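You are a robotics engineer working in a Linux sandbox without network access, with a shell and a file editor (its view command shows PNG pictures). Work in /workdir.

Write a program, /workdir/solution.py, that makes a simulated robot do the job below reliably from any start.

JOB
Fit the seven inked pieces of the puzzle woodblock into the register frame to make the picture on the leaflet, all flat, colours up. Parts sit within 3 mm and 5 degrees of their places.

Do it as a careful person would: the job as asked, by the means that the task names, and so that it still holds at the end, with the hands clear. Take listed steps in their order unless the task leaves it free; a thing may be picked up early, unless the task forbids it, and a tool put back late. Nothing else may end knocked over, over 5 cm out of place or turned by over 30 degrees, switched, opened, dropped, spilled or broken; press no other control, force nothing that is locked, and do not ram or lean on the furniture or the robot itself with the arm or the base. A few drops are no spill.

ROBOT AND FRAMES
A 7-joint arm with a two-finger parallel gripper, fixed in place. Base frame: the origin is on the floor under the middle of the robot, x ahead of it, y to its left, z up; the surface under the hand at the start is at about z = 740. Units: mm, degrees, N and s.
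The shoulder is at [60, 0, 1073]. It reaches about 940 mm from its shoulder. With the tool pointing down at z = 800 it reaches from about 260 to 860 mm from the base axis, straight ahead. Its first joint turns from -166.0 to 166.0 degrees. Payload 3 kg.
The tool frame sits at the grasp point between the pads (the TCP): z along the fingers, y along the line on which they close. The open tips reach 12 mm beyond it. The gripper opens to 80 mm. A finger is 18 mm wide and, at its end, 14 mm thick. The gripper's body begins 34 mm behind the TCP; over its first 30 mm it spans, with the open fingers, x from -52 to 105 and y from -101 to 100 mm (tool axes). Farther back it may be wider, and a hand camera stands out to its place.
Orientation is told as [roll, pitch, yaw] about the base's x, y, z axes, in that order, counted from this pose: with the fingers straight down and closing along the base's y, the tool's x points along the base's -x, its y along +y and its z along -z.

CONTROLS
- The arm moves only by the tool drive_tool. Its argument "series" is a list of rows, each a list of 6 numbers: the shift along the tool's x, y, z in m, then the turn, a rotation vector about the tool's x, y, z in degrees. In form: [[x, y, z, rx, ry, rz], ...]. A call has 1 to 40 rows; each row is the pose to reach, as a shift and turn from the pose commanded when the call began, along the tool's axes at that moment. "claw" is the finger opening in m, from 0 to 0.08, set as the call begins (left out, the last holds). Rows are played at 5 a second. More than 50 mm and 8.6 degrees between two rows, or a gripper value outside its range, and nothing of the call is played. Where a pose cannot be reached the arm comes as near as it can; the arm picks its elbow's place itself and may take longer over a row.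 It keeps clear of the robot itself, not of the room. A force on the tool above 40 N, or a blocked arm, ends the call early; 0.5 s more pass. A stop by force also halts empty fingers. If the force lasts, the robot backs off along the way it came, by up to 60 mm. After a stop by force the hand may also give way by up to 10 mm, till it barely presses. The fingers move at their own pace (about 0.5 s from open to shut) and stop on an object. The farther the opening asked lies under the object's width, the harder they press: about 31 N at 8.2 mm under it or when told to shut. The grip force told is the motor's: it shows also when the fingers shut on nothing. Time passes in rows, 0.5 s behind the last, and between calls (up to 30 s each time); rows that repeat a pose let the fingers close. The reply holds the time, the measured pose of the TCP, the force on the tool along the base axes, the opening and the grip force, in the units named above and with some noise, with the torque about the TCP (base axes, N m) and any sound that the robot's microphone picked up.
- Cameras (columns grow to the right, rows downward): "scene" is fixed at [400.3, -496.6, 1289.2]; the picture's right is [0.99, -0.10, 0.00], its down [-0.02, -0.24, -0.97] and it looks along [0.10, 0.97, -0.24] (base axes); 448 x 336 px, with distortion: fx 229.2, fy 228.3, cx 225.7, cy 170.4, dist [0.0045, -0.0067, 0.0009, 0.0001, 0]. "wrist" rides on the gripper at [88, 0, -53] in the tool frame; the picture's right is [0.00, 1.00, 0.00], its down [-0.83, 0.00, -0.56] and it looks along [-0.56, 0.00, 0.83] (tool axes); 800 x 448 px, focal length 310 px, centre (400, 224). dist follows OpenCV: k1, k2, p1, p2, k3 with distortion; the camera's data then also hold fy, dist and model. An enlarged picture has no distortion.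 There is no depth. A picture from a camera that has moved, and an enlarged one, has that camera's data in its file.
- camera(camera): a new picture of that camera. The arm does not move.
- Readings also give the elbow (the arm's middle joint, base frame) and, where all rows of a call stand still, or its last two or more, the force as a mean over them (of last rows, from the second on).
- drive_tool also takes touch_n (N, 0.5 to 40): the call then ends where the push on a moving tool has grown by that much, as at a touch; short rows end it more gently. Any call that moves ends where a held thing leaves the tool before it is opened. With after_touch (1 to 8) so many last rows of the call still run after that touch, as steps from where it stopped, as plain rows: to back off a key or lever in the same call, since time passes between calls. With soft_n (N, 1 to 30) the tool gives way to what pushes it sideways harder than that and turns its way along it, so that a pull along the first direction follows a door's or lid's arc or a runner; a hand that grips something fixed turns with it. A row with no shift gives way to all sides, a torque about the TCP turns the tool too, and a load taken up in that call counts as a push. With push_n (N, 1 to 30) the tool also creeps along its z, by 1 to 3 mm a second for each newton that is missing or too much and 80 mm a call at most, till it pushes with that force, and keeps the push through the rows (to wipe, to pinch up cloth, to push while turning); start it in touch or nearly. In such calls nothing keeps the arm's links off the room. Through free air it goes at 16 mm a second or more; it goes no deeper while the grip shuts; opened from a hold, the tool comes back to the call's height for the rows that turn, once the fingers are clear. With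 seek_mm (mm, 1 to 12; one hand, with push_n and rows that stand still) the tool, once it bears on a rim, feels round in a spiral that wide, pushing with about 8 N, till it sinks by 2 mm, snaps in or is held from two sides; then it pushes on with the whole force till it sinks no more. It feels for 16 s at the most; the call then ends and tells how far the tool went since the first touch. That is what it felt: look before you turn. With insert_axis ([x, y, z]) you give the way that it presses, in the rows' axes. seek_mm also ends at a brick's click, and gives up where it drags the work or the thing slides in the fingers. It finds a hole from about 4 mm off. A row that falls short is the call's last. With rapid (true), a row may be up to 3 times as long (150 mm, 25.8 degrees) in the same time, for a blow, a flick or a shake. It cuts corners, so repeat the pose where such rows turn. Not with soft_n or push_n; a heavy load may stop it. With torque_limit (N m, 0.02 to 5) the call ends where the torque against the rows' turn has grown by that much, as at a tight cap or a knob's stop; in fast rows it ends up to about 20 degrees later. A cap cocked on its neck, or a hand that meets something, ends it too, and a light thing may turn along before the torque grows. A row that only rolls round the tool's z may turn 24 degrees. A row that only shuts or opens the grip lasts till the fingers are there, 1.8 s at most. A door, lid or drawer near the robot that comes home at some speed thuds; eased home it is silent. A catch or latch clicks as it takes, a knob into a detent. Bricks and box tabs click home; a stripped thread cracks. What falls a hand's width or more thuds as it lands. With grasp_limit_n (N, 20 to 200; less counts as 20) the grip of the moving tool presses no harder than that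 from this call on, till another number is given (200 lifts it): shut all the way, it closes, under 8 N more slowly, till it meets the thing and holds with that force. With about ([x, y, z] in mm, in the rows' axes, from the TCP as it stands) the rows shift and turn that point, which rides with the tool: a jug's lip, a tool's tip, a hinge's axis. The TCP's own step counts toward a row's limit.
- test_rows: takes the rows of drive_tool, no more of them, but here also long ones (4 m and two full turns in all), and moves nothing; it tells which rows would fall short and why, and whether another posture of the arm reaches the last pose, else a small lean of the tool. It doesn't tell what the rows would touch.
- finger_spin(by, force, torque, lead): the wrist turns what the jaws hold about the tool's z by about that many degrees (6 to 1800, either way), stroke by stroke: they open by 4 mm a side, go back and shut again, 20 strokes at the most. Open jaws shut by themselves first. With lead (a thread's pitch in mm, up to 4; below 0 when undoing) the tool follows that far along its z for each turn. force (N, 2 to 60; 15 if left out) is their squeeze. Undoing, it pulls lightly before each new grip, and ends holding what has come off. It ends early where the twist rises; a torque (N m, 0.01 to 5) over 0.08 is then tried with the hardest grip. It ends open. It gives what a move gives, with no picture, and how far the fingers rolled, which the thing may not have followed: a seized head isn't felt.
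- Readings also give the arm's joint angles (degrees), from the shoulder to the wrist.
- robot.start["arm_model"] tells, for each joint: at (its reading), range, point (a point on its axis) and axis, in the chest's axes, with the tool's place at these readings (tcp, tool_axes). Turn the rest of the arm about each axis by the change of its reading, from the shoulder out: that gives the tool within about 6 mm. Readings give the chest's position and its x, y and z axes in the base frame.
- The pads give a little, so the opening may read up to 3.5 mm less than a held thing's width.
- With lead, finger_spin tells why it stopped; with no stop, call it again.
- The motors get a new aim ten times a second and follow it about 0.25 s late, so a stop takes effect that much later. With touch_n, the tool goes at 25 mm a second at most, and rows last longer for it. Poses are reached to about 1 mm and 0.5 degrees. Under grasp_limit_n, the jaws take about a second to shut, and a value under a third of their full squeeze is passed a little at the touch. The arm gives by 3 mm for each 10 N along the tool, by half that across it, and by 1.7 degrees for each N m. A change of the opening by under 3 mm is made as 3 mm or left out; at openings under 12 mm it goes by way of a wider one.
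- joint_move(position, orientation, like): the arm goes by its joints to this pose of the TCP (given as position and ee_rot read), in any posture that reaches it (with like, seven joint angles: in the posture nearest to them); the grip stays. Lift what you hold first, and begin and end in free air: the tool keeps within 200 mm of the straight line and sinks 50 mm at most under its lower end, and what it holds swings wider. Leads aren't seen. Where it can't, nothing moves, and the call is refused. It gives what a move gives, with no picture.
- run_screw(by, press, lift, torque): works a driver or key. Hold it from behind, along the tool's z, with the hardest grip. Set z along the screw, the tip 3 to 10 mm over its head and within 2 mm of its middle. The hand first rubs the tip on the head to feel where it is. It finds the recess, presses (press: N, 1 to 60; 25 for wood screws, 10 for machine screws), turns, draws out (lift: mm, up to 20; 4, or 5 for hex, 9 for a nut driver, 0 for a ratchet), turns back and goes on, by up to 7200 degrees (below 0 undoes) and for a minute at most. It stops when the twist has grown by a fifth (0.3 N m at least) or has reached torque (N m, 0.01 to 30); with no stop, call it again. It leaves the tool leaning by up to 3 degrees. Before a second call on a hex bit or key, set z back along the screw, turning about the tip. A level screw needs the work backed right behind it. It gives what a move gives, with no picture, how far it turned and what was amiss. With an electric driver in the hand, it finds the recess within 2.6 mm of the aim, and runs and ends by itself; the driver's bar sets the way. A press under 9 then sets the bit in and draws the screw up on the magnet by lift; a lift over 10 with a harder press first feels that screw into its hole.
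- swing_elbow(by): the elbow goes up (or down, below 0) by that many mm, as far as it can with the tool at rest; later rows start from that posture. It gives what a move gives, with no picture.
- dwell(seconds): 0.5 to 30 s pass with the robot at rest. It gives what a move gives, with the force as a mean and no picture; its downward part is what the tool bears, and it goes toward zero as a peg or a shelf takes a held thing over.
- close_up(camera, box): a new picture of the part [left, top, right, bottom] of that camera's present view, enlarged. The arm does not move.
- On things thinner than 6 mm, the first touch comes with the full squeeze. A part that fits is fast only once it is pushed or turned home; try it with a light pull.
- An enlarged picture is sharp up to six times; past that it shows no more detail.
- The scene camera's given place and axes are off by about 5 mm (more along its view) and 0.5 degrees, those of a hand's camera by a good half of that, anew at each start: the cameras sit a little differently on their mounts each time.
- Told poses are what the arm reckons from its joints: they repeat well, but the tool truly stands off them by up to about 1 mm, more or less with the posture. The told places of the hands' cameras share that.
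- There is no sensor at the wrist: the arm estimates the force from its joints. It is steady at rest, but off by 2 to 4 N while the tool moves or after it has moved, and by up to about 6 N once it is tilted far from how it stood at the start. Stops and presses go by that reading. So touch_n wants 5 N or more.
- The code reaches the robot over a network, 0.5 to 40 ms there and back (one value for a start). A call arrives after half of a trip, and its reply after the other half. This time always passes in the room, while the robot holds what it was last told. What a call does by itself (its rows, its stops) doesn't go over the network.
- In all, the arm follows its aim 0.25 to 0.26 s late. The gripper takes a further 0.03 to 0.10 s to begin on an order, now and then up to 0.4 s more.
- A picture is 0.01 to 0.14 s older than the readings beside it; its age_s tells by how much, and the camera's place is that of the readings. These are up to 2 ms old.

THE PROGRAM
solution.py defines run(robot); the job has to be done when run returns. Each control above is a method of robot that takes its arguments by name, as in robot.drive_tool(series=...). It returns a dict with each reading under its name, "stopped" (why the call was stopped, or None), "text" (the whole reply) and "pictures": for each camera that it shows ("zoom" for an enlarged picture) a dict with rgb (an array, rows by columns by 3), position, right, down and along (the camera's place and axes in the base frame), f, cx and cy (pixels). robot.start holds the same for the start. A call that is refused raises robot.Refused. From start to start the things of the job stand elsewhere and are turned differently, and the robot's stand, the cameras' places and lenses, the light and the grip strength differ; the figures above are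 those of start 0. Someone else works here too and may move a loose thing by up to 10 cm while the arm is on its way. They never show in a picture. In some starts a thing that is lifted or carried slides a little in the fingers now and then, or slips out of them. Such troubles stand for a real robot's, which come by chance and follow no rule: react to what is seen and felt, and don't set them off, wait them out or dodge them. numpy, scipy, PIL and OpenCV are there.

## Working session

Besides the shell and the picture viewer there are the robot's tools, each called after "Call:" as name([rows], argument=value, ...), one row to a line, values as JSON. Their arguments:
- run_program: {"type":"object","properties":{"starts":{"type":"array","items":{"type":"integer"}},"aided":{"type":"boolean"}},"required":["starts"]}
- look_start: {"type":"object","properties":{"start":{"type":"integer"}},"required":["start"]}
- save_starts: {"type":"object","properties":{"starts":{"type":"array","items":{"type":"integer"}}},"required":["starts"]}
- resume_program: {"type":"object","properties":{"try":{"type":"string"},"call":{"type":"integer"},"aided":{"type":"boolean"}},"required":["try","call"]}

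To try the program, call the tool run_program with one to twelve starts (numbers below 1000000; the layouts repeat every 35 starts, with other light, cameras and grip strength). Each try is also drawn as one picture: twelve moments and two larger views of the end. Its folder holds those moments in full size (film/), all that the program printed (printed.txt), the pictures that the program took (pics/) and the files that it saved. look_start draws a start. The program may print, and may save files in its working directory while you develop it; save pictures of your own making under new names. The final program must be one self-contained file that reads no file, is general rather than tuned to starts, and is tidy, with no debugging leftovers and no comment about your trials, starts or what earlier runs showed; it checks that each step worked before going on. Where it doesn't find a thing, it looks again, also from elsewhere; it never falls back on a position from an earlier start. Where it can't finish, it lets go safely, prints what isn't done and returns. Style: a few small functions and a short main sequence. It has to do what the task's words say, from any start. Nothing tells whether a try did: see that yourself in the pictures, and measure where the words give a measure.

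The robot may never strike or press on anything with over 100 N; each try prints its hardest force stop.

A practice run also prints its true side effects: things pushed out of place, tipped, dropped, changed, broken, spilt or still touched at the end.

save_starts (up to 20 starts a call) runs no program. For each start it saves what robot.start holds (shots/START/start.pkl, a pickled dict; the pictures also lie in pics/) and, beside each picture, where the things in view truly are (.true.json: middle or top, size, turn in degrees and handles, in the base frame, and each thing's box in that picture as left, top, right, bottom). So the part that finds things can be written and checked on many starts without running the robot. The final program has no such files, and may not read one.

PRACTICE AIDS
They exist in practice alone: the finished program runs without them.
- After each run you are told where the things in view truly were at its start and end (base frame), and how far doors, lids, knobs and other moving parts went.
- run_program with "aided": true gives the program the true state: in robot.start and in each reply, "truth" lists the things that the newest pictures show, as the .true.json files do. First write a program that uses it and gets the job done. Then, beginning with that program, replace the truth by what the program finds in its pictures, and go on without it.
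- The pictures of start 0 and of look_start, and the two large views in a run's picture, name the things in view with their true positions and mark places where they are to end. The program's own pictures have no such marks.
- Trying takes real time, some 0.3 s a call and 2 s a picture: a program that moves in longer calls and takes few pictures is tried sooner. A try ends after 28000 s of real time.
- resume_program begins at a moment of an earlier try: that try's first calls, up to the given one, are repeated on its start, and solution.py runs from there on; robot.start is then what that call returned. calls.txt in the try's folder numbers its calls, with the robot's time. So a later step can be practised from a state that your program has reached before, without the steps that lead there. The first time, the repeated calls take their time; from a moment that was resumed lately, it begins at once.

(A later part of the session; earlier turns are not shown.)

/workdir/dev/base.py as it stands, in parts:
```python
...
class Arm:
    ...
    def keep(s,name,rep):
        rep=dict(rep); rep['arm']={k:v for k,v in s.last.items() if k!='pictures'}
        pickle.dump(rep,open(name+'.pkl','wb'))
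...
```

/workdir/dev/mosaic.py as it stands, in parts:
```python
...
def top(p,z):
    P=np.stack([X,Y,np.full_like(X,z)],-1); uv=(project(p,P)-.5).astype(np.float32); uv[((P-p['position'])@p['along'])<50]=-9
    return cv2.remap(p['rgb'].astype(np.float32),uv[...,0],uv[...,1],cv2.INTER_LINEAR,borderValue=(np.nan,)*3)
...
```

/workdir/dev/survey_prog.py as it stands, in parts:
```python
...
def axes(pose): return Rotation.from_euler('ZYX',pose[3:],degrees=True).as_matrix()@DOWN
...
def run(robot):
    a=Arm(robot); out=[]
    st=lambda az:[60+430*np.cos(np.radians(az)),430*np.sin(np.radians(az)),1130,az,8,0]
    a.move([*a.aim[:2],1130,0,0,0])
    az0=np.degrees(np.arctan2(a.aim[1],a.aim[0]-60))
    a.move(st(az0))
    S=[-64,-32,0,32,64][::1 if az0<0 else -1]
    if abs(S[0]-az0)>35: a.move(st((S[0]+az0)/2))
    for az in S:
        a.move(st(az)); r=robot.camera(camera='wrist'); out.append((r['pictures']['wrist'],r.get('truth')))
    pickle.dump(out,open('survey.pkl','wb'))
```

```bash
cd /workdir; cat > dev/polyfit.py <<'E'
import numpy as np, cv2, pickle
from scipy.optimize import least_squares
A=pickle.load(open('/workdir/dev/assem.pkl','rb'))
H={'sea':"-84.5,-61.1 -83.5,-62 83.5,-62 84.5,-61.1 84.5,-26.8 77.6,-24.3 70.6,-22.4 63.8,-21.8 56.3,-23.3 42.6,-27.6 35.5,-28.1 27.9,-26.7 14.3,-22.4 6,-21.7 4.1,-25.3 -3.8,-36.1 -51.5,-36.1 -60.7,-24.7 -71,-27.7 -77.5,-28.2 -84.5,-27.1",
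'hull':"-63.1,-13 -58.8,-25.5 -51,-35.3 -4.4,-35.4 3.6,-24.4 7.8,-13.2 6.8,-11.7 -62.2,-11.6",
'sail':"-54.4,-10.7 -2.8,-10.8 -1.7,-9.4 -11.4,61 -12.6,62.1 -20.2,62.1 -33.6,44.7 -40.2,34.5 -45.2,25.5 -49.2,15.9 -52,7.3 -55.4,-9.3",
'headland':"7.5,-20.8 14.4,-21.5 28.3,-25.9 35.3,-27.2 42.7,-26.6 56.3,-22.3 63.5,-20.9 70.9,-21.5 83.1,-25.1 84.4,-24 84.4,15.4 83,16.7 66.1,7.6 56.5,4.3 37.1,2.2 29.5,.8 19.8,-3.5 9.8,-11.3 6.6,-19.6",
'sun':"27.3,6.9 32,2.3 37.7,3.3 47.3,4 56.1,5.2 61,6.8 64.1,13.1 65,19.2 64,25.8 60.8,32 56.2,36.6 50.3,39.5 44.3,40.4 37.8,39.5 31.8,36.4 26.8,31.4 24.1,25.8 23.1,19 24,13.4",
'sky':"-0.7,-9.8 .5,-10.8 9,-10.8 18.7,-3.2 29.2,1.7 29.5,3.3 26.2,6.9 23.2,13 22.2,19.6 23.2,26 26.4,32.3 31.3,37.2 37.3,40.3 44.1,41.3 50.7,40.3 56.7,37.3 61.5,32.6 64.8,26.4 65.9,19.7 64.9,13.2 63.4,9.4 65,8.1 84.5,18.8 84.5,61.1 83.5,62 -9.5,62 -10.5,60.8",
'cloud':"-84.5,-25.5 -77.8,-27.1 -71.2,-26.7 -61.8,-23.9 -60.9,-22.3 -64.9,-10.8 -56.7,-10.6 -52.6,8.1 -49.8,16.7 -46.1,25.3 -40.6,35.5 -22.9,60.4 -23.8,62 -83.4,62.1 -84.5,61"}
def dist(P,c):
    a=P; e=np.roll(P,-1,0)-P; d=c[:,None]-a; t=np.clip((d*e).sum(-1)/(e*e).sum(-1),0,1); v=d-t[...,None]*e; r=np.linalg.norm(v,axis=-1); k=r.argmin(1); i=np.arange(len(c))
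    return r[i,k]*np.sign(v[i,k,0]*e[k,1]-v[i,k,1]*e[k,0])
out={}
for n,s in H.items():
    P0=np.array([p.split(',') for p in s.split()],float)
    r=least_squares(lambda x:np.r_[dist(x.reshape(-1,2),A[n]),.3*(x-P0.ravel())],P0.ravel())
    P=np.round(r.x.reshape(-1,2),1); P[abs(P[:,0])>84.2,0]=84.5*np.sign(P[abs(P[:,0])>84.2,0]); P[abs(P[:,1])>61.8,1]=62.0*np.sign(P[abs(P[:,1])>61.8,1])
    d=dist(P,A[n]); out[n]=P
    print(n,len(P),np.round([d.mean(),d.std(),abs(d).max()],2)); print('   ',' '.join(f'{x:g},{y:g}' for x,y in P))
pickle.dump(out,open('/workdir/dev/poly.pkl','wb'))
for n,c in A.items():
    m=cv2.moments(c.astype(np.float32)); com=np.array([m['m10'],m['m01']])/m['m00']; res=[]
    t=np.roll(c,-3,0)-np.roll(c,3,0); t/=np.linalg.norm(t,axis=1)[:,None]; nn=np.c_[t[:,1],-t[:,0]]
    for phi in np.arange(-90,90,1.):
        u=np.array([np.cos(np.radians(phi)),np.sin(np.radians(phi))]); v=np.array([-u[1],u[0]]); a=(c-com)@u; b=(c-com)@v
        for off in np.arange(-45,46,2.):
            k=abs(b-off)<8.5
            if k.sum()<60: continue
            i=np.where(k)[0]; hi=i[a[i]>a[i].max()-.15]; lo=i[a[i]<a[i].min()+.15]; w=a[i].max()-a[i].min()
            over=min(b[hi].max(),b[lo].max())-max(b[hi].min(),b[lo].min()); span=max(np.ptp(b[hi]),np.ptp(b[lo]))
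            sl=max(abs(np.degrees(np.arcsin((nn[hi]@v).mean()))),abs(np.degrees(np.arcsin((nn[lo]@v).mean()))))
            if w<74 and over>0 and span>7 and sl<16: res.append((abs(off)*.3+sl*.5-min(over,8)*.5-span*.3,phi,off,w,over,span,sl,com+v*off+u*(a[i].max()+a[i].min())/2))
    res.sort(key=lambda r:r[0]); keep=[]
    for r in res:
        if all(abs((r[1]-q[1]+90)%180-90)>12 or np.linalg.norm(r[7]-q[7])>16 for q in keep): keep.append(r)
    print(n,np.round(com,1))
    for r in keep[:6]: print('    phi %d off %d w %.1f overlap %.1f span %.1f slope %.0f at'%r[1:7],np.round(r[7],1))
E
python3 dev/polyfit.py
```

```text
sea 21 [0.01 0.05 0.44]
    -84.5,-60.8 -83.4,-62 83.3,-62 84.5,-61 84.5,-26.8 77.7,-24.4 70.8,-22.3 63.4,-21.8 56.7,-23.2 42.9,-27.5 35.2,-28.2 28.2,-26.7 14.6,-22.4 6,-21.8 4.1,-25.3 -4,-36.2 -51.5,-36.1 -60.8,-24.7 -70.9,-27.7 -77.3,-28.2 -84.5,-27.2
hull 8 [-0.    0.05  0.31]
    -63.3,-12.9 -58.8,-25.5 -51,-35.3 -4.5,-35.5 3.7,-24.2 8,-13.2 6.9,-11.6 -62.3,-11.6
sail 12 [0.02 0.04 0.2 ]
    -54.5,-10.7 -2.8,-10.8 -1.6,-9.5 -11.5,61.2 -12.5,62 -20.4,62 -33.5,44.9 -40.3,34.6 -45.2,25.4 -49.1,16.2 -52.1,6.9 -55.6,-9.4
headland 19 [-0.03  0.06  0.22]
    7.4,-20.9 14.6,-21.4 28.5,-25.9 35.4,-27.3 42.7,-26.7 56.6,-22.3 63.3,-20.9 71,-21.4 83.2,-25.2 84.5,-24.1 84.5,15.7 83.1,16.8 66.2,7.6 56.1,4.2 37.1,2.2 28.8,0.6 19.4,-3.8 9.6,-11.5 6.5,-19.5
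sun 19 [-0.    0.03  0.18]
    27.2,6.9 32.1,2.2 37.8,3.3 47.3,4 56.4,5.2 60.9,6.8 64.1,13.1 65.1,19.2 64.1,25.7 60.9,32 56.2,36.6 50.3,39.5 44.3,40.5 37.8,39.5 31.9,36.5 26.9,31.6 24.1,25.8 23,19.1 24,13.2
sky 27 [0.01 0.04 0.29]
    -0.7,-10 0.4,-10.8 9.1,-10.8 18.6,-3.3 29.4,1.8 29.5,3.4 26.2,6.8 23.3,12.7 22.2,19.6 23.2,26.2 26.4,32.4 31.2,37.2 37.4,40.3 44.1,41.3 50.7,40.3 56.7,37.3 61.7,32.5 64.9,26.3 65.9,19.6 65,13.1 63.3,9.3 65,8 84.5,18.7 84.5,61 83.5,62 -9.6,62 -10.6,60.8
cloud 15 [-0.02  0.08  0.41]
    -84.5,-25.7 -78.1,-27.1 -71,-26.7 -61.6,-23.8 -60.9,-22.5 -64.9,-10.7 -56.7,-10.5 -52.8,7.4 -49.7,16.8 -46.1,25.3 -39.7,37.2 -22.8,60.8 -23.7,62 -83.3,62 -84.5,60.5
sea [  4.1 -45. ]
    phi -90 off 1 w 40.3 overlap 2.1 span 16.8 slope 1 at [  5.1 -41.9]
    phi -90 off -17 w 26.1 overlap 10.4 span 16.8 slope 1 at [-12.9 -49.1]
    phi -90 off -33 w 26.0 overlap 16.8 span 16.8 slope 0 at [-28.9 -49.1]
    phi -90 off 17 w 39.9 overlap 1.6 span 16.8 slope 6 at [ 21.1 -42.2]
    phi 73 off -11 w 41.7 overlap 0.1 span 16.5 slope 15 at [ 15.8 -44.5]
    phi -85 off 37 w 36.3 overlap 1.4 span 16.8 slope 5 at [ 41.3 -44.7]
hull [-27.8 -22.7]
    phi -90 off -1 w 23.9 overlap 16.7 span 16.8 slope 0 at [-28.8 -23.5]
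    phi -90 off 15 w 23.9 overlap 16.0 span 16.8 slope 0 at [-12.8 -23.5]
    phi -90 off -17 w 23.8 overlap 14.1 span 16.8 slope 1 at [-44.8 -23.4]
sail [-25.9  18. ]
    phi -90 off 5 w 72.9 overlap 7.2 span 16.8 slope 0 at [-20.9  25.7]
    phi -18 off -11 w 53.0 overlap 1.3 span 12.6 slope 1 at [-24.6   6. ]
    phi 8 off -17 w 53.3 overlap 1.3 span 16.8 slope 1 at [-29.8   0.2]
    phi -11 off -29 w 52.9 overlap 1.0 span 10.6 slope 0 at [-29. -11.]
    phi -90 off 21 w 72.9 overlap 0.6 span 10.2 slope 9 at [-4.9 25.7]
headland [51.4 -9.4]
    phi -84 off -5 w 29.4 overlap 3.6 span 16.9 slope 1 at [ 46.6 -11.5]
    phi -69 off 17 w 37.3 overlap 0.9 span 17.0 slope 2 at [ 69.9 -10.2]
    phi 77 off -25 w 40.7 overlap 1.1 span 16.9 slope 1 at [78.5 -3.2]
    phi 80 off 21 w 30.3 overlap 0.4 span 7.7 slope 15 at [ 29.8 -10.9]
    phi -66 off -27 w 29.4 overlap 0.4 span 7.5 slope 16 at [ 25.2 -17. ]
sun [43.9 20.9]
    phi 27 off -1 w 41.5 overlap 7.4 span 7.7 slope 0 at [43.9 19.7]
    phi -83 off 1 w 36.6 overlap 5.0 span 11.3 slope 0 at [44.7 22.1]
    phi -9 off -1 w 41.5 overlap 6.7 span 7.3 slope 0 at [44.1 19.8]
    phi 8 off -1 w 41.6 overlap 6.5 span 7.3 slope 0 at [44.  19.9]
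    phi 45 off -1 w 41.6 overlap 6.6 span 7.1 slope 0 at [44.  19.5]
    phi -26 off -1 w 41.6 overlap 6.8 span 7.2 slope 1 at [44.1 19.6]
sky [33.1 36. ]
    phi -90 off -25 w 72.9 overlap 8.5 span 16.8 slope 0 at [ 8.1 25.6]
    phi -90 off 11 w 22.7 overlap 16.7 span 16.8 slope 9 at [44.1 50.7]
    phi -64 off -21 w 71.0 overlap 1.3 span 10.9 slope 2 at [11.4 32.6]
    phi -90 off 25 w 53.8 overlap 1.3 span 16.8 slope 3 at [58.1 35.2]
    phi 75 off -15 w 26.4 overlap 0.3 span 16.7 slope 15 at [52.8 51.5]
cloud [-63.8  25.8]
    phi -29 off 15 w 50.7 overlap 1.4 span 16.7 slope 1 at [-64.8  43.5]
    phi -90 off 13 w 72.7 overlap 1.7 span 16.8 slope 6 at [-50.8  25.7]
    phi -17 off -11 w 37.0 overlap 0.4 span 16.7 slope 16 at [-69.2  16. ]
    phi -12 off -27 w 31.7 overlap 0.6 span 14.7 slope 12 at [-70.6  -0.3]
    phi 1 off 33 w 61.8 overlap 0.0 span 9.0 slope 4 at [-53.9  59. ]
    phi 19 off -45 w 23.0 overlap 1.3 span 9.9 slope 1 at [-72.2 -24.7]
```

```bash
cd /workdir; cat > solution.py <<'E'
"""Fit the seven pieces of the puzzle woodblock into the register frame.

Lengths are in mm and angles in degrees. A pose is a 4 x 4 matrix in the base frame.
The frame's axes: x to the picture's right, y away from the FOOT rail, origin on the rails' top.
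A piece's axes are parallel to these when it is in its place; its origin is amid its inked face.
The hand's axes: origin at the TCP, z up the fingers, y along their closing line, camera at -x.
An aim is a pose of the hand as [x, y, z, yaw, pitch, roll].
"""
from itertools import product

import cv2
import numpy as np
from scipy.optimize import least_squares
from scipy.spatial.transform import Rotation

TABLE, FLOOR, RAIL = 740.0, 749.0, 761.0
THICK = 23.3
LYING, SEATED = TABLE + THICK, FLOOR + THICK     # height of the inked face
TIP, BITE = 12.0, 7.0                            # fingertips below the TCP and below the inked face
CARRY = 816.0                                    # TCP height that takes a piece over all others
SHOULDER = np.array([60.0, 0.0, 1073.0])
HAND_TO_TOOL = np.diag([-1.0, 1.0, -1.0])
CAMERA = np.array([[0, 0.826, 0.563, -88], [1, 0, 0, 0], [0, 0.563, -0.826, 53], [0, 0, 0, 1]])

POCKET, RAILS, PLATE = (84.8, 62.4), (106.3, 84.3), (120.5, 85.3)    # half sizes
TICKS = np.array([(-84.6, -74.4), (84.6, -74.4), (84.6, 74.4), (-84.6, 74.4)])

# Colours are Lab, in a picture scaled so that the table is mid grey.
GREY, WOOD, PAPER = (53, 0, 0), (54, 11, 25), (76, 2, 2)

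# In the leaflet's order: ink, outline in the frame, grips as x, y, closing direction, width.
PUZZLE = {
    "sea": ((31, 15, -35),
            "-84.5,-60.8 -83.4,-62 83.4,-62 84.5,-60.8 84.5,-26.8 77.7,-24.4 70.8,-22.3 63.4,-21.8 "
            "56.7,-23.2 42.9,-27.5 35.2,-28.2 28.2,-26.7 14.6,-22.4 6,-21.8 4.1,-25.3 -4,-36.2 "
            "-51.5,-36.1 -60.8,-24.7 -70.9,-27.7 -77.3,-28.2 -84.5,-27.2",
            "8,-41.9,90,40.2 -17,-49.1,90,25.9 35.3,-44.6,90,34.9 -36,-49.1,90,25.9"),
    "hull": ((39, 36, 20),
             "-63.3,-12.9 -58.8,-25.5 -51,-35.3 -4.5,-35.5 3.7,-24.2 8,-13.2 6.9,-11.6 -62.3,-11.6",
             "-27.8,-23.5,90,23.8 -15,-23.5,90,23.8 -41,-23.5,90,23.8"),
    "sail": ((78, 1, 8),
             "-54.5,-10.7 -2.8,-10.8 -1.6,-9.5 -11.5,61.2 -12.5,62 -20.4,62 -33.5,44.9 -40.3,34.6 "
             "-45.2,25.4 -49.1,16.2 -52.1,6.9 -55.6,-9.4",
             "-29.5,-2.5,8,53.4 -18,25.6,90,72.8"),
    "headland": ((40, -18, 13),
                 "7.4,-20.9 14.6,-21.4 28.5,-25.9 35.4,-27.3 42.7,-26.7 56.6,-22.3 63.3,-20.9 "
                 "71,-21.4 83.2,-25.2 84.5,-24.1 84.5,15.7 83.1,16.8 66.2,7.6 56.1,4.2 37.1,2.2 "
                 "28.8,0.6 19.4,-3.8 9.6,-11.5 6.5,-19.5",
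                 "43,-11.9,96,29.5 72,-9.3,114,37.6"),
    "sky": ((57, 29, 3),
            "-0.7,-10 0.4,-10.8 9.1,-10.8 18.6,-3.3 29.4,1.8 29.5,3.4 26.2,6.8 23.3,12.7 22.2,19.6 "
            "23.2,26.2 26.4,32.4 31.2,37.2 37.4,40.3 44.1,41.3 50.7,40.3 56.7,37.3 61.7,32.5 "
            "64.9,26.3 65.9,19.6 65,13.1 63.3,9.3 65,8 84.5,18.7 84.5,61 83.5,62 -9.6,62 -10.6,60.8",
            "44.1,50.6,90,22.9 5,25.6,90,72.8 63,35,90,54"),
    "sun": ((65, 1, 55),
            "27.2,6.9 32.1,2.2 37.8,3.3 47.3,4 56.4,5.2 60.9,6.8 64.1,13.1 65.1,19.2 64.1,25.7 "
            "60.9,32 56.2,36.6 50.3,39.5 44.3,40.5 37.8,39.5 31.9,36.5 26.9,31.6 24.1,25.8 23,19.1 "
            "24,13.2",
            "43.8,22,97,36.6 44,19.5,9,41.6 44,19.5,-27,41.6 44,19.5,45,41.6"),
    "cloud": ((38, 22, -25),
              "-84.5,-25.7 -78.1,-27.1 -71,-26.7 -61.6,-23.8 -60.9,-22.5 -64.9,-10.7 -56.7,-10.5 "
              "-52.8,7.4 -49.7,16.8 -46.1,25.3 -39.7,37.2 -22.8,60.8 -23.7,62 -83.3,62 -84.5,60.5",
              "-63.2,46.3,-30,51 -69.2,-1,0,30.6"),
}

FLAT = np.array([20, 20, 0.5, 20, 0.2, 0.2])     # how far a fit may stray: x, y, z, yaw, pitch, roll
FREE = np.array([20, 20, 20, 20, 20, 20])


def log(*things):
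    print(*[np.round(t, 2).tolist() if isinstance(t, (np.ndarray, float)) else t for t in things])


class Trouble(Exception):
    """The job can't go on."""


# ---------------------------------------------------------------- geometry

def pose_at(x=0.0, y=0.0, z=0.0, yaw=0.0, pitch=0.0, roll=0.0):
    pose = np.eye(4)
    pose[:3, :3] = Rotation.from_euler("ZYX", [yaw, pitch, roll], degrees=True).as_matrix()
    pose[:3, 3] = x, y, z
    return pose


def numbers_of(pose):
    return np.r_[pose[:3, 3], Rotation.from_matrix(pose[:3, :3]).as_euler("ZYX", degrees=True)]


def apply(pose, points):
    """Points of two or three coordinates, carried by a pose."""
    points = np.asarray(points, float)
    return points @ pose[:3, :points.shape[-1]].T + pose[:3, 3]


def wrap(angle):
    return (angle + 180) % 360 - 180


def bearing(point):
    return np.degrees(np.arctan2(point[1] - SHOULDER[1], point[0] - SHOULDER[0]))


def heading(angle):
    return np.array([np.cos(np.radians(angle)), np.sin(np.radians(angle))])


def aim_of(pose):
    """The aim for a pose of the hand, its yaw counted within the wrist's travel."""
    aim = numbers_of(pose)
    middle = bearing(aim) + 45
    aim[3] = middle + wrap(aim[3] - middle)
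    return aim


def raised(aim, by):
    return aim + [0, 0, by, 0, 0, 0]


def tilt(pose):
    return np.degrees(np.arccos(min(pose[2, 2], 1.0)))


def rectangle(half_x, half_y):
    return np.array([(-1, -1), (1, -1), (1, 1), (-1, 1)]) * [half_x, half_y]


def grid(centre, half, cell):
    steps = np.arange(-round(half / cell), round(half / cell) + 1) * cell
    return np.stack(np.meshgrid(steps + centre[0], steps + centre[1]), -1).astype(float)


def along_edges(polygon, spacing):
    """Points round an anticlockwise polygon, and the outward normals there."""
    points, normals = [], []
    for start, edge in zip(polygon, np.roll(polygon, -1, 0) - polygon):
        length = np.linalg.norm(edge)
        count = int(np.ceil(length / spacing))
        points += [start + edge * (i + 0.5) / count for i in range(count)]
        normals += [edge[::-1] * [1, -1] / length] * count
    return np.array(points), np.array(normals)


def distance(points, polygon):
    """How far points lie outside a polygon, seen from above; negative inside."""
    polygon = polygon[:, :2]
    edges = np.roll(polygon, -1, 0) - polygon
    offsets = points[..., None, :2] - polygon
    share = np.clip((offsets * edges).sum(-1) / (edges ** 2).sum(-1), 0, 1)
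    nearest = np.linalg.norm(offsets - share[..., None] * edges, axis=-1).min(-1)
    level = (offsets[..., 1] < 0) != (offsets[..., 1] < edges[:, 1])
    left = (edges[:, 0] * offsets[..., 1] - edges[:, 1] * offsets[..., 0]) * edges[:, 1] > 0
    return np.where((level & left).sum(-1) % 2, -nearest, nearest)


def finger_tips(opening):
    """Points round the ends of both fingers, in the hand's axes."""
    end = along_edges(rectangle(9, 7.5), 3)[0]
    return np.array([(x, side * (opening / 2 + 7.5 + y), -TIP) for side in (-1, 1) for x, y in end])


class Piece:
    """The shape of a piece about its own middle, and where it was last seen."""

    def __init__(self, name):
        self.name = name
        self.ink, outline, grips = PUZZLE[name]
        outline, self.grips = (np.array([item.split(",") for item in text.split()], float)
                               for text in (outline, grips))
        inner = grid((0, 0), 85, 2).reshape(-1, 2)
        depth = -distance(inner, outline)
        self.home = inner[depth > 0].mean(0)
        self.outline = outline - self.home
        self.grips[:, :2] -= self.home
        self.face = inner[depth > 3] - self.home
        self.core = inner[depth > 9] - self.home
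        self.edge, self.normals = along_edges(self.outline, 1.0)
        self.pose = None
        self.failed_grips = []

    def rim(self):
        return apply(self.pose, self.outline)


# ---------------------------------------------------------------- seeing

class View:
    """A picture of the wrist camera, with what the fingers hide blanked out."""

    def __init__(self, picture, hand, opening, mount):
        self.told = np.eye(4)
        self.told[:3] = np.column_stack([picture[k] for k in ("right", "down", "along", "position")])
        self.told[:3, :3] = Rotation.from_matrix(self.told[:3, :3]).as_matrix()
        self.focal = picture["f"]
        self.centre = np.array([picture["cx"], picture["cy"]]) - 0.5
        self.mount = mount
        self.hand = hand
        self.rgb = np.array(picture["rgb"], np.float32)
        for side in (-1, 1):
            for sections in (((-13, 10, 16), (9, 11, 19)), ((9, 11, 19), (36, 13, 30))):
                self.hide(apply(hand, [(x, side * (opening / 2 + y), z) for z, half, thick in sections
                                       for x in (-half, half) for y in (-2, thick)]))

    def project(self, points):
        seen = apply(np.linalg.inv(self.told @ self.mount), points)
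        return self.centre + self.focal * seen[..., :2] / np.maximum(seen[..., 2:], 1)

    def hide(self, corners):
        hull = cv2.convexHull(np.round(self.project(corners)).astype(np.int32))
        self.rgb[cv2.fillConvexPoly(np.zeros(self.rgb.shape[:2], np.uint8), hull, 1) > 0] = np.nan

    def sample(self, pixels):
        pixels = np.clip(pixels, -9, 9999).astype(np.float32)
        return cv2.remap(self.rgb, pixels, None, cv2.INTER_LINEAR, borderValue=(np.nan,) * 3)

    def colours(self, pose, cells):
        """The colours of a grid of points in the xy plane of a pose."""
        return self.sample(self.project(apply(pose, cells)))


def top_views(views, cells, height):
    """The pictures laid out on a level plane, in Lab with the table as mid grey."""
    layers = []
    for view in views:
        rgb = view.colours(pose_at(z=height), cells)
        greys = rgb[np.ptp(rgb, axis=-1) < 0.27 * rgb.max(-1)]
        if len(greys) > 200:
            scaled = np.nan_to_num(rgb) * 0.5 / np.percentile(greys, 45, axis=0)
            lab = cv2.cvtColor(np.clip(scaled, 0, 1).astype(np.float32), cv2.COLOR_RGB2Lab)
            layers.append(np.where(np.isnan(rgb), np.nan, lab))
    return np.array(layers).reshape(-1, *cells.shape[:2], 3)


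def likeness(layers, colour):
    """From 0 to 1, how much each cell has this colour in the pictures that show it."""
    hue_span = 7 + 0.25 * np.hypot(*colour[1:])
    alike = 1 / (1 + (((layers - colour) / [15, hue_span, hue_span]) ** 2).sum(-1) ** 2)
    return np.nansum(alike, 0) / np.maximum(np.isfinite(alike).sum(0), 1)


def match(scores, cells, inside, around, yaws):
    """Where and at what yaw the scores are highest in one polygon against its surroundings.

    around is the margin that counts as surroundings, or a polygon. Gives contrast, x, y, yaw.
    """
    cell = cells[0, 1, 0] - cells[0, 0, 0]
    patch = grid((0, 0), np.linalg.norm(inside, axis=1).max() + 16, cell)
    depth = -distance(patch, inside)
    within = np.clip(0.5 + depth / cell, 0, 1)
    ring = (1 - within) * (depth > -around if np.isscalar(around) else distance(patch, around) < 0)
    kernel = (within / within.sum() - ring / ring.sum()).astype(np.float32)
    found = []
    for yaw in yaws:
        turn = cv2.getRotationMatrix2D((len(patch) // 2,) * 2, -float(yaw), 1)
        contrast = cv2.filter2D(scores.astype(np.float32), -1, cv2.warpAffine(kernel, turn, kernel.shape),
                                borderType=cv2.BORDER_CONSTANT)
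        best = np.unravel_index(contrast.argmax(), contrast.shape)
        found.append((contrast[best], *cells[best], yaw))
    return max(found)


def trace_ink(view, piece, pose, reach):
    """Look across a piece's expected edge for the end of its ink.

    Gives the pixels where it ends, the directions looked in, and which points were in sight and found.
    """
    pixels = view.project(apply(pose, piece.edge))
    tangents = view.project(apply(pose, piece.edge + piece.normals[:, ::-1] * [-1, 1])) - pixels
    scale = np.linalg.norm(tangents, axis=1)
    across = tangents[:, ::-1] * [-1, 1] / scale[:, None]
    count = int(2 * reach * np.median(scale)) + 6
    steps = np.arange(-count, count + 1) / 2
    lines = view.sample(pixels[:, None] + across[:, None] * steps[:, None])
    face = view.colours(pose, piece.face[None])[0]
    in_sight = np.isfinite(lines).all((1, 2)) & np.isfinite(face).any()
    if not in_sight.any():
        return pixels, across, in_sight, in_sight
    change = np.nan_to_num(lines - np.nanmedian(face, 0))
    unlike = np.linalg.norm(change - 0.5 * change.mean(-1, keepdims=True), axis=-1)
    beyond = np.minimum.accumulate(unlike[:, ::-1], 1)[:, ::-1]
    contrast = (beyond[:, 6:] - unlike[:, :-6]) / (beyond[:, 6:] + unlike[:, :-6] + 25)
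    rough = steps[contrast.argmax(1) + 3]
    middles = (steps[1:] + steps[:-1]) / 2
    for _ in range(2):
        rise = np.diff(unlike).clip(1e-3) ** 2 * (abs(middles - rough[:, None]) < 2)
        rough = (rise * middles).sum(1) / rise.sum(1)
    return pixels + across * rough[:, None], across, in_sight, in_sight & (contrast.max(1) > 0.2)


def fit(view, piece, guess, slack, reaches=(5, 2, 0.7, 0.3)):
    """The pose near a guess at which a piece's outline lies on its ink, or None if there is none."""
    shift = np.zeros(6)
    for reach in reaches:
        pixels, across, in_sight, found = trace_ink(view, piece, guess @ pose_at(*shift), reach)
        if found.mean() < 0.25:
            return None
        per_mm = view.focal / np.linalg.norm(guess[:3, 3] - view.told[:3, 3])
        noise = max(0.4, per_mm * max(0.1, reach / 4))

        def misses(shift):
            expected = view.project(apply(guess @ pose_at(*shift), piece.edge[found]))
            return ((expected - pixels[found]) * across[found]).sum(1) / noise

        def costs(shift):
            miss = misses(shift)
            return np.r_[np.sign(miss) * np.sqrt(np.log1p(miss ** 2) * 40 / len(miss)), shift / slack]

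        shift = least_squares(costs, shift, max_nfev=25).x
    share = (abs(misses(shift)) < 2.5).sum() / in_sight.sum()
    log("   fit", piece.name, "sight", in_sight.mean(), "share", share, "rms", float(np.median(abs(misses(shift)))), "shift", shift)
    return guess @ pose_at(*shift) if share > 0.7 else None


def fit_resting(view, piece, guess):
    """Like fit, for a piece at rest: flat on the table or in the pocket, if it may be."""
    pose = fit(view, piece, guess, FREE)
    if pose is not None and tilt(pose) < 4:
        for height in (LYING, SEATED):
            if abs(pose[2, 3] - height) < 3.5:
                x, y, _, yaw = numbers_of(pose)[:4]
                flat = fit(view, piece, pose_at(x, y, height, yaw), FLAT, (2, 0.7, 0.3))
                return pose if flat is None else flat
    return pose


def search(views, piece, cells, height):
    """A rough pose of a piece somewhere on a level grid, or None."""
    scores = likeness(top_views(views, cells, height), piece.ink)
    contrast, x, y, yaw = match(scores, cells, piece.outline, 7, range(0, 360, 6))
    log("   search", piece.name, height, float(contrast), x, y, yaw)
    return pose_at(x, y, height, yaw) if contrast > 0.25 else None


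def find_ticks(view, frame, reach):
    """The register ticks on the rails, as (number, pixel) for each that shows."""
    cell, ticks = 0.15, []
    patch = grid((0, 0), 9, cell)[:, 47:-47]
    line = np.exp(-(patch[..., 0] / 0.35) ** 2) * np.clip((7.3 - abs(patch[..., 1])) / 0.6, 0, 1)
    for number, tick in enumerate(TICKS):
        cells = grid(tick, 9 + reach, cell)
        red = view.colours(frame, cells)[..., 0]
        if np.isnan(red).mean() > 0.5:
            continue
        red = np.nan_to_num(red, nan=np.nanmedian(red))
        darkness = cv2.morphologyEx(red, cv2.MORPH_BLACKHAT, np.ones((1, 15)))
        scores = cv2.matchTemplate(darkness, line.astype(np.float32), cv2.TM_CCOEFF_NORMED)
        row, column = np.unravel_index(scores.argmax(), scores.shape)
        log("   tick", number, float(scores.max()))
        if scores.max() > 0.65:
            middle = cells[row + line.shape[0] // 2, column + line.shape[1] // 2]
            ticks.append((number, view.project(apply(frame, middle))))
    return ticks


def calibrate(sightings, frame):
    """The frame's pose and the camera's error on its mount, from (view, ticks) pairs."""
    def costs(unknown):
        misses = []
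        for view, ticks in sightings:
            view.mount = pose_at(*unknown[4:])
            per_mm = view.focal / np.linalg.norm(frame[:3, 3] - view.told[:3, 3])
            misses += [(view.project(apply(frame @ pose_at(*unknown[:4]), TICKS[number])) - pixel) / per_mm
                       for number, pixel in ticks]
        return np.r_[np.ravel(misses) / 0.2, unknown / [20, 20, 0.4, 10, 3, 3, 3, 0.3, 0.3, 0.3]]

    result = least_squares(costs, np.zeros(10), loss="soft_l1", f_scale=2)
    log("calibrate", result.x, "rms", float(np.std(result.fun[:-10]) * 0.2), float(abs(result.fun[:-10]).max() * 0.2))
    return frame @ pose_at(*result.x[:4]), pose_at(*result.x[4:])


def lettering(view, frame):
    """How much dark print there is where the word FOOT belongs."""
    red = view.colours(frame, grid((0, -73.5), 20, 0.4)[33:-33])[..., 0]
    return np.mean(red < 0.65 * np.nanmedian(red))


def find_leaflet(views, frame):
    """The pose of the leaflet's lower front edge, its y axis pointing behind it, or None."""
    cells = grid((0, 260), 380, 2.5)
    layers = top_views(views, apply(frame, cells)[..., :2], TABLE + 2)
    scores = (likeness(layers, PAPER) - likeness(layers, GREY)) * (cells[..., 1] > PLATE[1])
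    contrast, x, y, yaw = match(scores, cells, rectangle(210, 5) + [0, 5], rectangle(224, 11) - [0, 1],
                                np.arange(-45, 45, 1.5))
    log("leaflet", float(contrast), x, y, yaw)
    return frame @ pose_at(x, y, TABLE - frame[2, 3], yaw) if contrast > 0.6 else None


# ---------------------------------------------------------------- moving

HAND_CORNERS = np.array([(x, side * y, z) for side in (-1, 1) for x, y, z in (
    (25, 101, 34), (-25, 101, 34), (32, 101, 100), (-32, 101, 100), (52, 45, 34), (-105, 40, 34),
    (-115, 40, 80), (10, 55, -12), (-10, 55, -12))])


def wrist_of(aim):
    """Where the arm's last two links meet."""
    up = pose_at(*aim)[:3, 2]
    outward = np.r_[heading(bearing(aim[:3] + 207 * up)), 0]
    outward -= up * (outward @ up)
    return aim[:3] + 207 * up - 88 * outward / np.linalg.norm(outward)


def in_reach(aim):
    return (np.linalg.norm(wrist_of(aim) - SHOULDER) < 708 and np.hypot(*(aim[:2] - SHOULDER[:2])) > 230
            and abs(aim[3] - bearing(aim) - 45) < 165)


def clearance(aim, leaflet, load=()):
    """The room between the leaflet's stand and the hand, its load and the forearm."""
    hand, wrist = pose_at(*aim), wrist_of(aim)
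    span = np.linalg.norm(wrist - SHOULDER)
    line = (wrist - SHOULDER) / span
    up = np.array([0, 0, 1]) - line * line[2]
    along = (327 ** 2 - 393 ** 2 + span ** 2) / (2 * span)
    elbow = SHOULDER + line * along + up / np.linalg.norm(up) * np.sqrt(max(327 ** 2 - along ** 2, 0))
    corners = apply(hand, [*HAND_CORNERS, *load])
    links = np.vstack([apply(hand, [(0, 0, 140), (0, 0, 207)]), np.linspace(wrist, elbow, 9)])
    x, y, z = apply(np.linalg.inv(leaflet), np.vstack([corners, links])).T
    room = np.max([abs(x) - 210, 0.45 * z - 0.89 * y, y - 193, z - 265], 0)
    return min(room[:len(corners)].min(), room[len(corners):].min() - 65)


class Arm:
    """Moves the hand to aims and takes pictures with the wrist camera."""

    def __init__(self, robot):
        self.robot = robot
        self.reply = robot.start
        self.aim = aim_of(self.pose())
        self.mount = np.eye(4)

    def pose(self):
        return pose_at(*self.reply["position"], *self.reply["ee_rot"][::-1])

    def error(self):
        """How far the hand stands off its aim."""
        error = numbers_of(self.pose()) - self.aim
        return np.r_[error[:3], wrap(error[3:])]

    def play(self, aims, **options):
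        """Run one row for each aim; False if the arm was stopped or fell short."""
        origin = np.linalg.inv(pose_at(*self.aim))
        steps = [origin @ pose_at(*aim) for aim in aims]
        rows = [[*HAND_TO_TOOL @ step[:3, 3] / 1000,
                 *HAND_TO_TOOL @ Rotation.from_matrix(step[:3, :3]).as_rotvec(degrees=True)] for step in steps]
        self.reply = self.robot.drive_tool(series=np.array(rows).tolist(), **options)
        self.aim = np.array(aims[-1], float)
        error = self.error()
        arrived = not self.reply["stopped"] and abs(error[:3]).max() < 6 and abs(error[3:]).max() < 3
        if not arrived:
            log("  NOT ARRIVED", self.aim, error, self.reply["stopped"], self.reply["ft_force"], self.reply["text"].split("\n")[-1])
            self.aim += error
        return arrived

    def move(self, *goals, step=40.0, **options):
        """Go straight from goal to goal, by so many mm a row; False if that didn't work."""
        aims = [self.aim]
        for goal in goals:
            way = goal - aims[-1]
            count = max(np.linalg.norm(way[:3]) / step, abs(way[3:]).sum() / 8)
            aims += list(np.linspace(aims[-1], goal, int(count) + 2)[1:])
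        aims = aims[1:] + aims[-1:]
        return all(self.play(aims[i:i + 40], **options) for i in range(0, len(aims), 40))

    def settle(self, goal, within):
        """Get as near to a goal as asked; a dying wobble frees the joints from their friction."""
        wobble = np.array([1.5, 1.5, 1.0, 1.0, 0.6, 0.6])
        self.move(goal)
        for attempt in range(12):
            error = self.error()
            if np.hypot(*error[:2]) + 0.6 * abs(error[3:]).max() < within * (1 + attempt / 8) and abs(error[2]) < 0.6:
                log("   settled", attempt, error)
                return True
            self.aim += 0.6 * error
            self.play([goal + wobble * size for size in (1, -0.8, 0.6, -0.45, 0.3, -0.2, 0.1, 0, 0)])
        log("   unsettled", self.error())
        return abs(self.error()).max() < 1.5

    def grip(self, opening):
        self.play([self.aim], claw=float(np.clip(opening, 0, 80)) / 1000)
        return self.reply["grip_width"]

    def look(self, points=None):
        """A picture; with points, enlarged to the part that shows them."""
        if points is None:
            picture = self.robot.camera(camera="wrist")["pictures"]["wrist"]
        else:
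            seen = apply(np.linalg.inv(self.pose() @ CAMERA @ self.mount), points)
            pixels = np.clip((400, 224) + 310.5 * seen[:, :2] / np.maximum(seen[:, 2:], 1), 0, (800, 448))
            half = np.array([25, 14]) * np.clip(np.ceil(max((np.ptp(pixels, axis=0) + 36) / (50, 28))), 3, 16)
            middle = np.clip(np.round((pixels.min(0) + pixels.max(0)) / 2), half, (800, 448) - half)
            box = np.r_[middle - half, middle + half].astype(int).tolist()
            picture = self.robot.close_up(camera="wrist", box=box)["pictures"]["zoom"]
        return View(picture, self.pose(), self.reply["grip_width"], self.mount)


def station(angle, radius=430, height=1130):
    """An aim high over everything, looking out along a bearing."""
    return np.array([*SHOULDER[:2] + radius * heading(angle), height, angle, 8, 0])


def aim_looking_at(point, yaw, above):
    """The upright aim that has a point in the middle of the picture, from so far above it."""
    back = (above + 53) * 0.682 - 88
    return aim_of(pose_at(*point[:2] - back * heading(yaw), point[2] + above, yaw))


# ---------------------------------------------------------------- the job

class Job:
    def __init__(self, robot):
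        self.arm = Arm(robot)
        self.pieces = [Piece(name) for name in PUZZLE]
        self.frame = self.leaflet = self.area = None

    # ---- getting about

    def safe(self, aim, load=(), margin=10):
        return in_reach(aim) and clearance(aim, self.leaflet, load) > margin

    def travel(self, goal, load=()):
        """Go to a goal over the pieces, as low as the leaflet allows; False if that didn't work."""
        start = self.arm.aim
        margin = min(8, clearance(start, self.leaflet, load) - 1)
        for up, back in product((0, 60, 130, 200, 300), (0, 40, 80, 130)):
            height = max(start[2], goal[2], CARRY + up)
            above = [np.r_[aim[:2], height, aim[3:]] for aim in (start, goal)]
            aside = [aim - np.r_[back * self.leaflet[:2, 1], 0, 0, 0, 0] for aim in above]
            way = [above[0], *aside, above[1], goal]
            steps = [aim for a, b in zip(way, way[1:]) for aim in np.linspace(a, b, 16)]
            if all(clearance(aim, self.leaflet, load) > margin for aim in steps) and (
                    back == 0 or all(map(in_reach, aside))):
                return self.arm.move(*way)
        log("  no way to", goal)
        return False

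    def sweep_to(self, goal):
        """Swing to a station, above the height of the leaflet."""
        start = self.arm.aim
        angles = np.linspace(bearing(start), bearing(goal), 4)[1:-1]
        way = [station(angle, height=goal[2]) for angle in angles]
        self.arm.move(np.r_[start[:2], max(start[2], goal[2] - 40), start[3:]])
        return self.arm.move(*way, goal)

    # ---- finding things

    def survey(self, radius=430, height=1130):
        """Pictures of the whole table."""
        angles = sorted((-70, -42, -14, 14, 42, 70), reverse=bearing(self.arm.aim) > 0)
        views = []
        for angle in angles:
            self.sweep_to(station(angle, radius, height))
            views.append(self.arm.look())
        return views

    def find_frame(self, views):
        """The frame's pose, proved by its ticks and turned by its lettering, or None."""
        cells = grid((450, 0), 900, 4)
        layers = top_views(views, cells, RAIL - 5)
        scores = likeness(layers, WOOD) - likeness(layers, GREY)
        for _ in range(3):
            contrast, x, y, yaw = match(scores, cells, rectangle(*PLATE), 16, range(0, 180, 3))
            log("frame", float(contrast), x, y, yaw)
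            frame = pose_at(x, y, RAIL, yaw)
            self.sweep_to(station(bearing((x, y))))
            view = self.arm.look(apply(frame, rectangle(*PLATE)))
            ticks = find_ticks(view, frame, 14)
            if len(ticks) >= 3:
                frame = calibrate([(view, ticks)], frame)[0]
                log("lettering", lettering(view, frame), lettering(view, frame @ pose_at(yaw=180)))
                return max(frame, frame @ pose_at(yaw=180), key=lambda pose: lettering(view, pose))
            scores[np.linalg.norm(cells - (x, y), axis=-1) < 60] = 0
        return None

    def measure_frame(self):
        """Look at the frame from all round: this fixes both the frame and the camera's mount."""
        sightings = []
        for turn in (0, -80, 90, 170):
            aim = aim_looking_at(self.frame[:3, 3], bearing(self.frame[:3, 3]) + turn, 125)
            if self.safe(aim) and self.travel(aim):
                view = self.arm.look(apply(self.frame, TICKS * 1.15))
                sightings.append((view, find_ticks(view, self.frame, 9)))
        if sum(len(ticks) >= 3 for _, ticks in sightings) < 2:
            raise Trouble("the frame can't be measured")
        self.frame, self.arm.mount = calibrate(sightings, self.frame)

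    def spot_pieces(self, views, pieces):
        """Rough poses from a survey; the leaflet's own pictures of the pieces don't count."""
        for view in views:
            view.mount = self.arm.mount
            view.hide(apply(self.leaflet, [(x, y, z) for x in (-212, 212) for y, z in ((0, 0), (135, 265))]))
        for piece in pieces:
            piece.pose = search(views, piece, grid(self.frame[:2, 3], 690, 3), LYING)

    def prepare(self):
        for radius, height in ((430, 1130), (340, 1200), (540, 1100)):
            views = self.survey(radius, height)
            self.frame = self.find_frame(views)
            self.leaflet = None if self.frame is None else find_leaflet(views, self.frame)
            if self.leaflet is not None:
                break
        else:
            raise Trouble("the frame and its leaflet weren't found")
        self.measure_frame()
        self.spot_pieces(views, self.pieces)
        known = [piece.rim() for piece in self.pieces if piece.pose is not None]
        corners = np.vstack([apply(self.frame, rectangle(*PLATE)), *known])[:, :2]
        self.area = cv2.convexHull(corners.astype(np.float32))[:, 0].astype(float)
        log("FRAME", numbers_of(self.frame), "LEAFLET", numbers_of(self.leaflet))

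    def recognise(self, view, piece, cells, heights):
        """Find a piece in a picture, where it was or else on a grid; True if it shows."""
        pose = None if piece.pose is None else fit_resting(view, piece, piece.pose)
        for height in heights:
            if pose is None:
                guess = search([view], piece, cells, height)
                pose = None if guess is None else fit_resting(view, piece, guess)
        if pose is not None:
            piece.pose = pose
        return pose is not None

    def inspect(self, piece):
        """Look closely where a piece was, and note the loose ones round it; True if it shows."""
        spot = piece.pose[:3, 3]
        looks = [aim_looking_at(spot, bearing(spot) + turn, above)
                 for above in (125, 200, 280) for turn in (0, 70, -70, 140)]
        for aim in [aim for aim in looks if self.safe(aim)][:2]:
            self.travel(aim)
            self.arm.grip(80)
            view, cells = self.arm.look(), grid(spot, 160, 1.6)
            if self.recognise(view, piece, cells, (LYING, SEATED, LYING + 14, SEATED + THICK)):
                for other in self.pieces:
                    if other is not piece and not self.seated(other):
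                        self.recognise(view, other, cells, (LYING,))
                return True
        return False

    def locate(self, piece):
        """Find a piece where it was, or else anywhere on the table."""
        if piece.pose is not None and self.inspect(piece):
            return True
        for radius, height in ((430, 1130), (540, 1100)):
            self.spot_pieces(self.survey(radius, height), [piece])
            if piece.pose is not None and self.inspect(piece):
                return True
        return False

    # ---- places in the frame

    def place_of(self, piece, x=0.0, y=0.0, up=0.0):
        return self.frame @ pose_at(piece.home[0] + x, piece.home[1] + y, SEATED - RAIL + up)

    def offset(self, piece):
        return numbers_of(np.linalg.inv(self.place_of(piece)) @ piece.pose)

    def seated(self, piece):
        if piece.pose is None:
            return False
        offset = self.offset(piece)
        return np.hypot(*offset[:2]) < 2.5 and abs(offset[3]) < 4 and abs(piece.rim()[:, 2] - SEATED).max() < 1.5

    def gap(self, piece, points, height):
        """How near points come to the other pieces, and to the parts of the frame above a height."""
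        gaps = [distance(points, other.rim()).min(-1) for other in self.pieces
                if other is not piece and other.pose is not None and other.rim()[:, 2].max() > height - 1]
        local = apply(np.linalg.inv(self.frame), points)
        if height < RAIL + 1:
            outer = rectangle(*RAILS if height > FLOOR - 3 else PLATE)
            gaps.append(np.maximum(distance(local, outer), -distance(local, rectangle(*POCKET))).min(-1))
        return np.min([np.full(points.shape[:-2], 99.0), *gaps], 0)

    # ---- picking up

    def grip_options(self, piece, pose):
        """The ways to take a piece at a pose and set it in its place, the best first."""
        options = []
        for (rank, (x, y, direction, width)), flip in product(enumerate(piece.grips), (-90, 90)):
            hold = pose_at(x, y, TIP - BITE, direction + flip)
            take, give = aim_of(pose @ hold), aim_of(self.place_of(piece) @ hold)
            opening = min(width + 10, 80)
            fingers = apply(pose @ hold, finger_tips(opening))
            if self.safe(take) and self.safe(give) and self.gap(piece, fingers, fingers[:, 2].min()) > 2.5:
                strain = sum(max(abs(aim[3] - bearing(aim) - 45) - 135, 0) / 12 for aim in (take, give))
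                cost = rank + strain + 10 * piece.failed_grips.count((rank, flip))
                options.append((cost, (rank, flip), hold, width, opening))
        return sorted(options, key=lambda option: option[:2])

    def pick(self, piece, hold, width, opening):
        """Take a piece by its top edge and lift it; True if it is held."""
        arm = self.arm
        if not self.travel(raised(aim_of(piece.pose @ hold), 45)):
            return False
        arm.grip(opening)
        before = piece.pose
        pose = fit_resting(arm.look(piece.rim()), piece, before)
        if pose is None or np.linalg.norm(pose[:3, 3] - before[:3, 3]) > 4:
            return False
        piece.pose = pose
        take = aim_of(pose @ hold)
        arm.settle(raised(take, BITE + 6), 0.8)
        held = arm.move(take, step=4, touch_n=7) and abs(arm.grip(0) - width + 1) < 3.5
        log("  pick", piece.name, held, arm.reply["grip_width"], width, arm.reply["finger_force"], arm.error())
        if not held:
            arm.grip(opening)
        return arm.move(raised(take, 12), np.r_[take[:2], max(CARRY, take[2] + 30), take[3:]], step=15) and held

    def slides(self, piece):
        """Shifts over the table to where a piece can be taken, the shortest first."""
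        edge = apply(piece.pose, piece.edge[::3])
        bottom = edge[:, 2].min() - THICK
        room = min(self.gap(piece, edge, bottom) - 0.7, 6)
        for length, angle in product((35, 60, 90, 120, 160, 200), range(0, 360, 15)):
            shift = np.r_[length * heading(bearing(piece.pose[:3, 3]) + 180 + angle), 0]
            path = edge + np.linspace(0, 1, length // 6)[:, None, None] * shift
            x, y, _ = apply(np.linalg.inv(self.leaflet), path).T
            to_leaflet = np.maximum(abs(x) - 210, abs(y - 96) - 97).min(0)
            if (distance(path[-1], self.area).max() < 25 and to_leaflet.min() > min(to_leaflet[0] - 0.7, 10)
                    and self.gap(piece, path, bottom).min() > room
                    and all(self.grip_options(piece, pose_at(*shift * share) @ piece.pose) for share in (0.7, 1))):
                yield shift

    def fingertip_aims(self, piece, points):
        """Aims that set the shut fingertips on points of a piece, upright if that can be."""
        for (lean, turn), point in product(((0, 0), (0, 90), (0, -90), (0, 180), (15, 180), (28, 180), (40, 180)),
                                           apply(piece.pose, points)):
            touch = pose_at(*point, bearing(point) + turn, lean)
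            yield aim_of(touch @ pose_at(-9 if lean else 0, 0, TIP))

    def drag(self, piece):
        """Slide a piece, with the fingertips on its face, to where it can be taken."""
        arm = self.arm
        points = sorted(piece.core, key=np.linalg.norm)
        aims = [aim for aim in self.fingertip_aims(piece, points[:len(points) * 3 // 4:4]) if self.safe(aim)]
        for shift in self.slides(piece):
            for start in aims:
                end = start + np.r_[shift, 0, 0, 0]
                if all(self.safe(aim, margin=8) for aim in np.linspace(start, end, 8)):
                    log("  drag", piece.name, start, shift)
                    arm.grip(0)
                    if self.travel(raised(start, 45)) and arm.move(raised(start, 5)):
                        arm.move(raised(start, -6), step=1.5, touch_n=5)
                        arm.move(arm.aim + np.r_[shift, 0, 0, 0], step=8, push_n=6)
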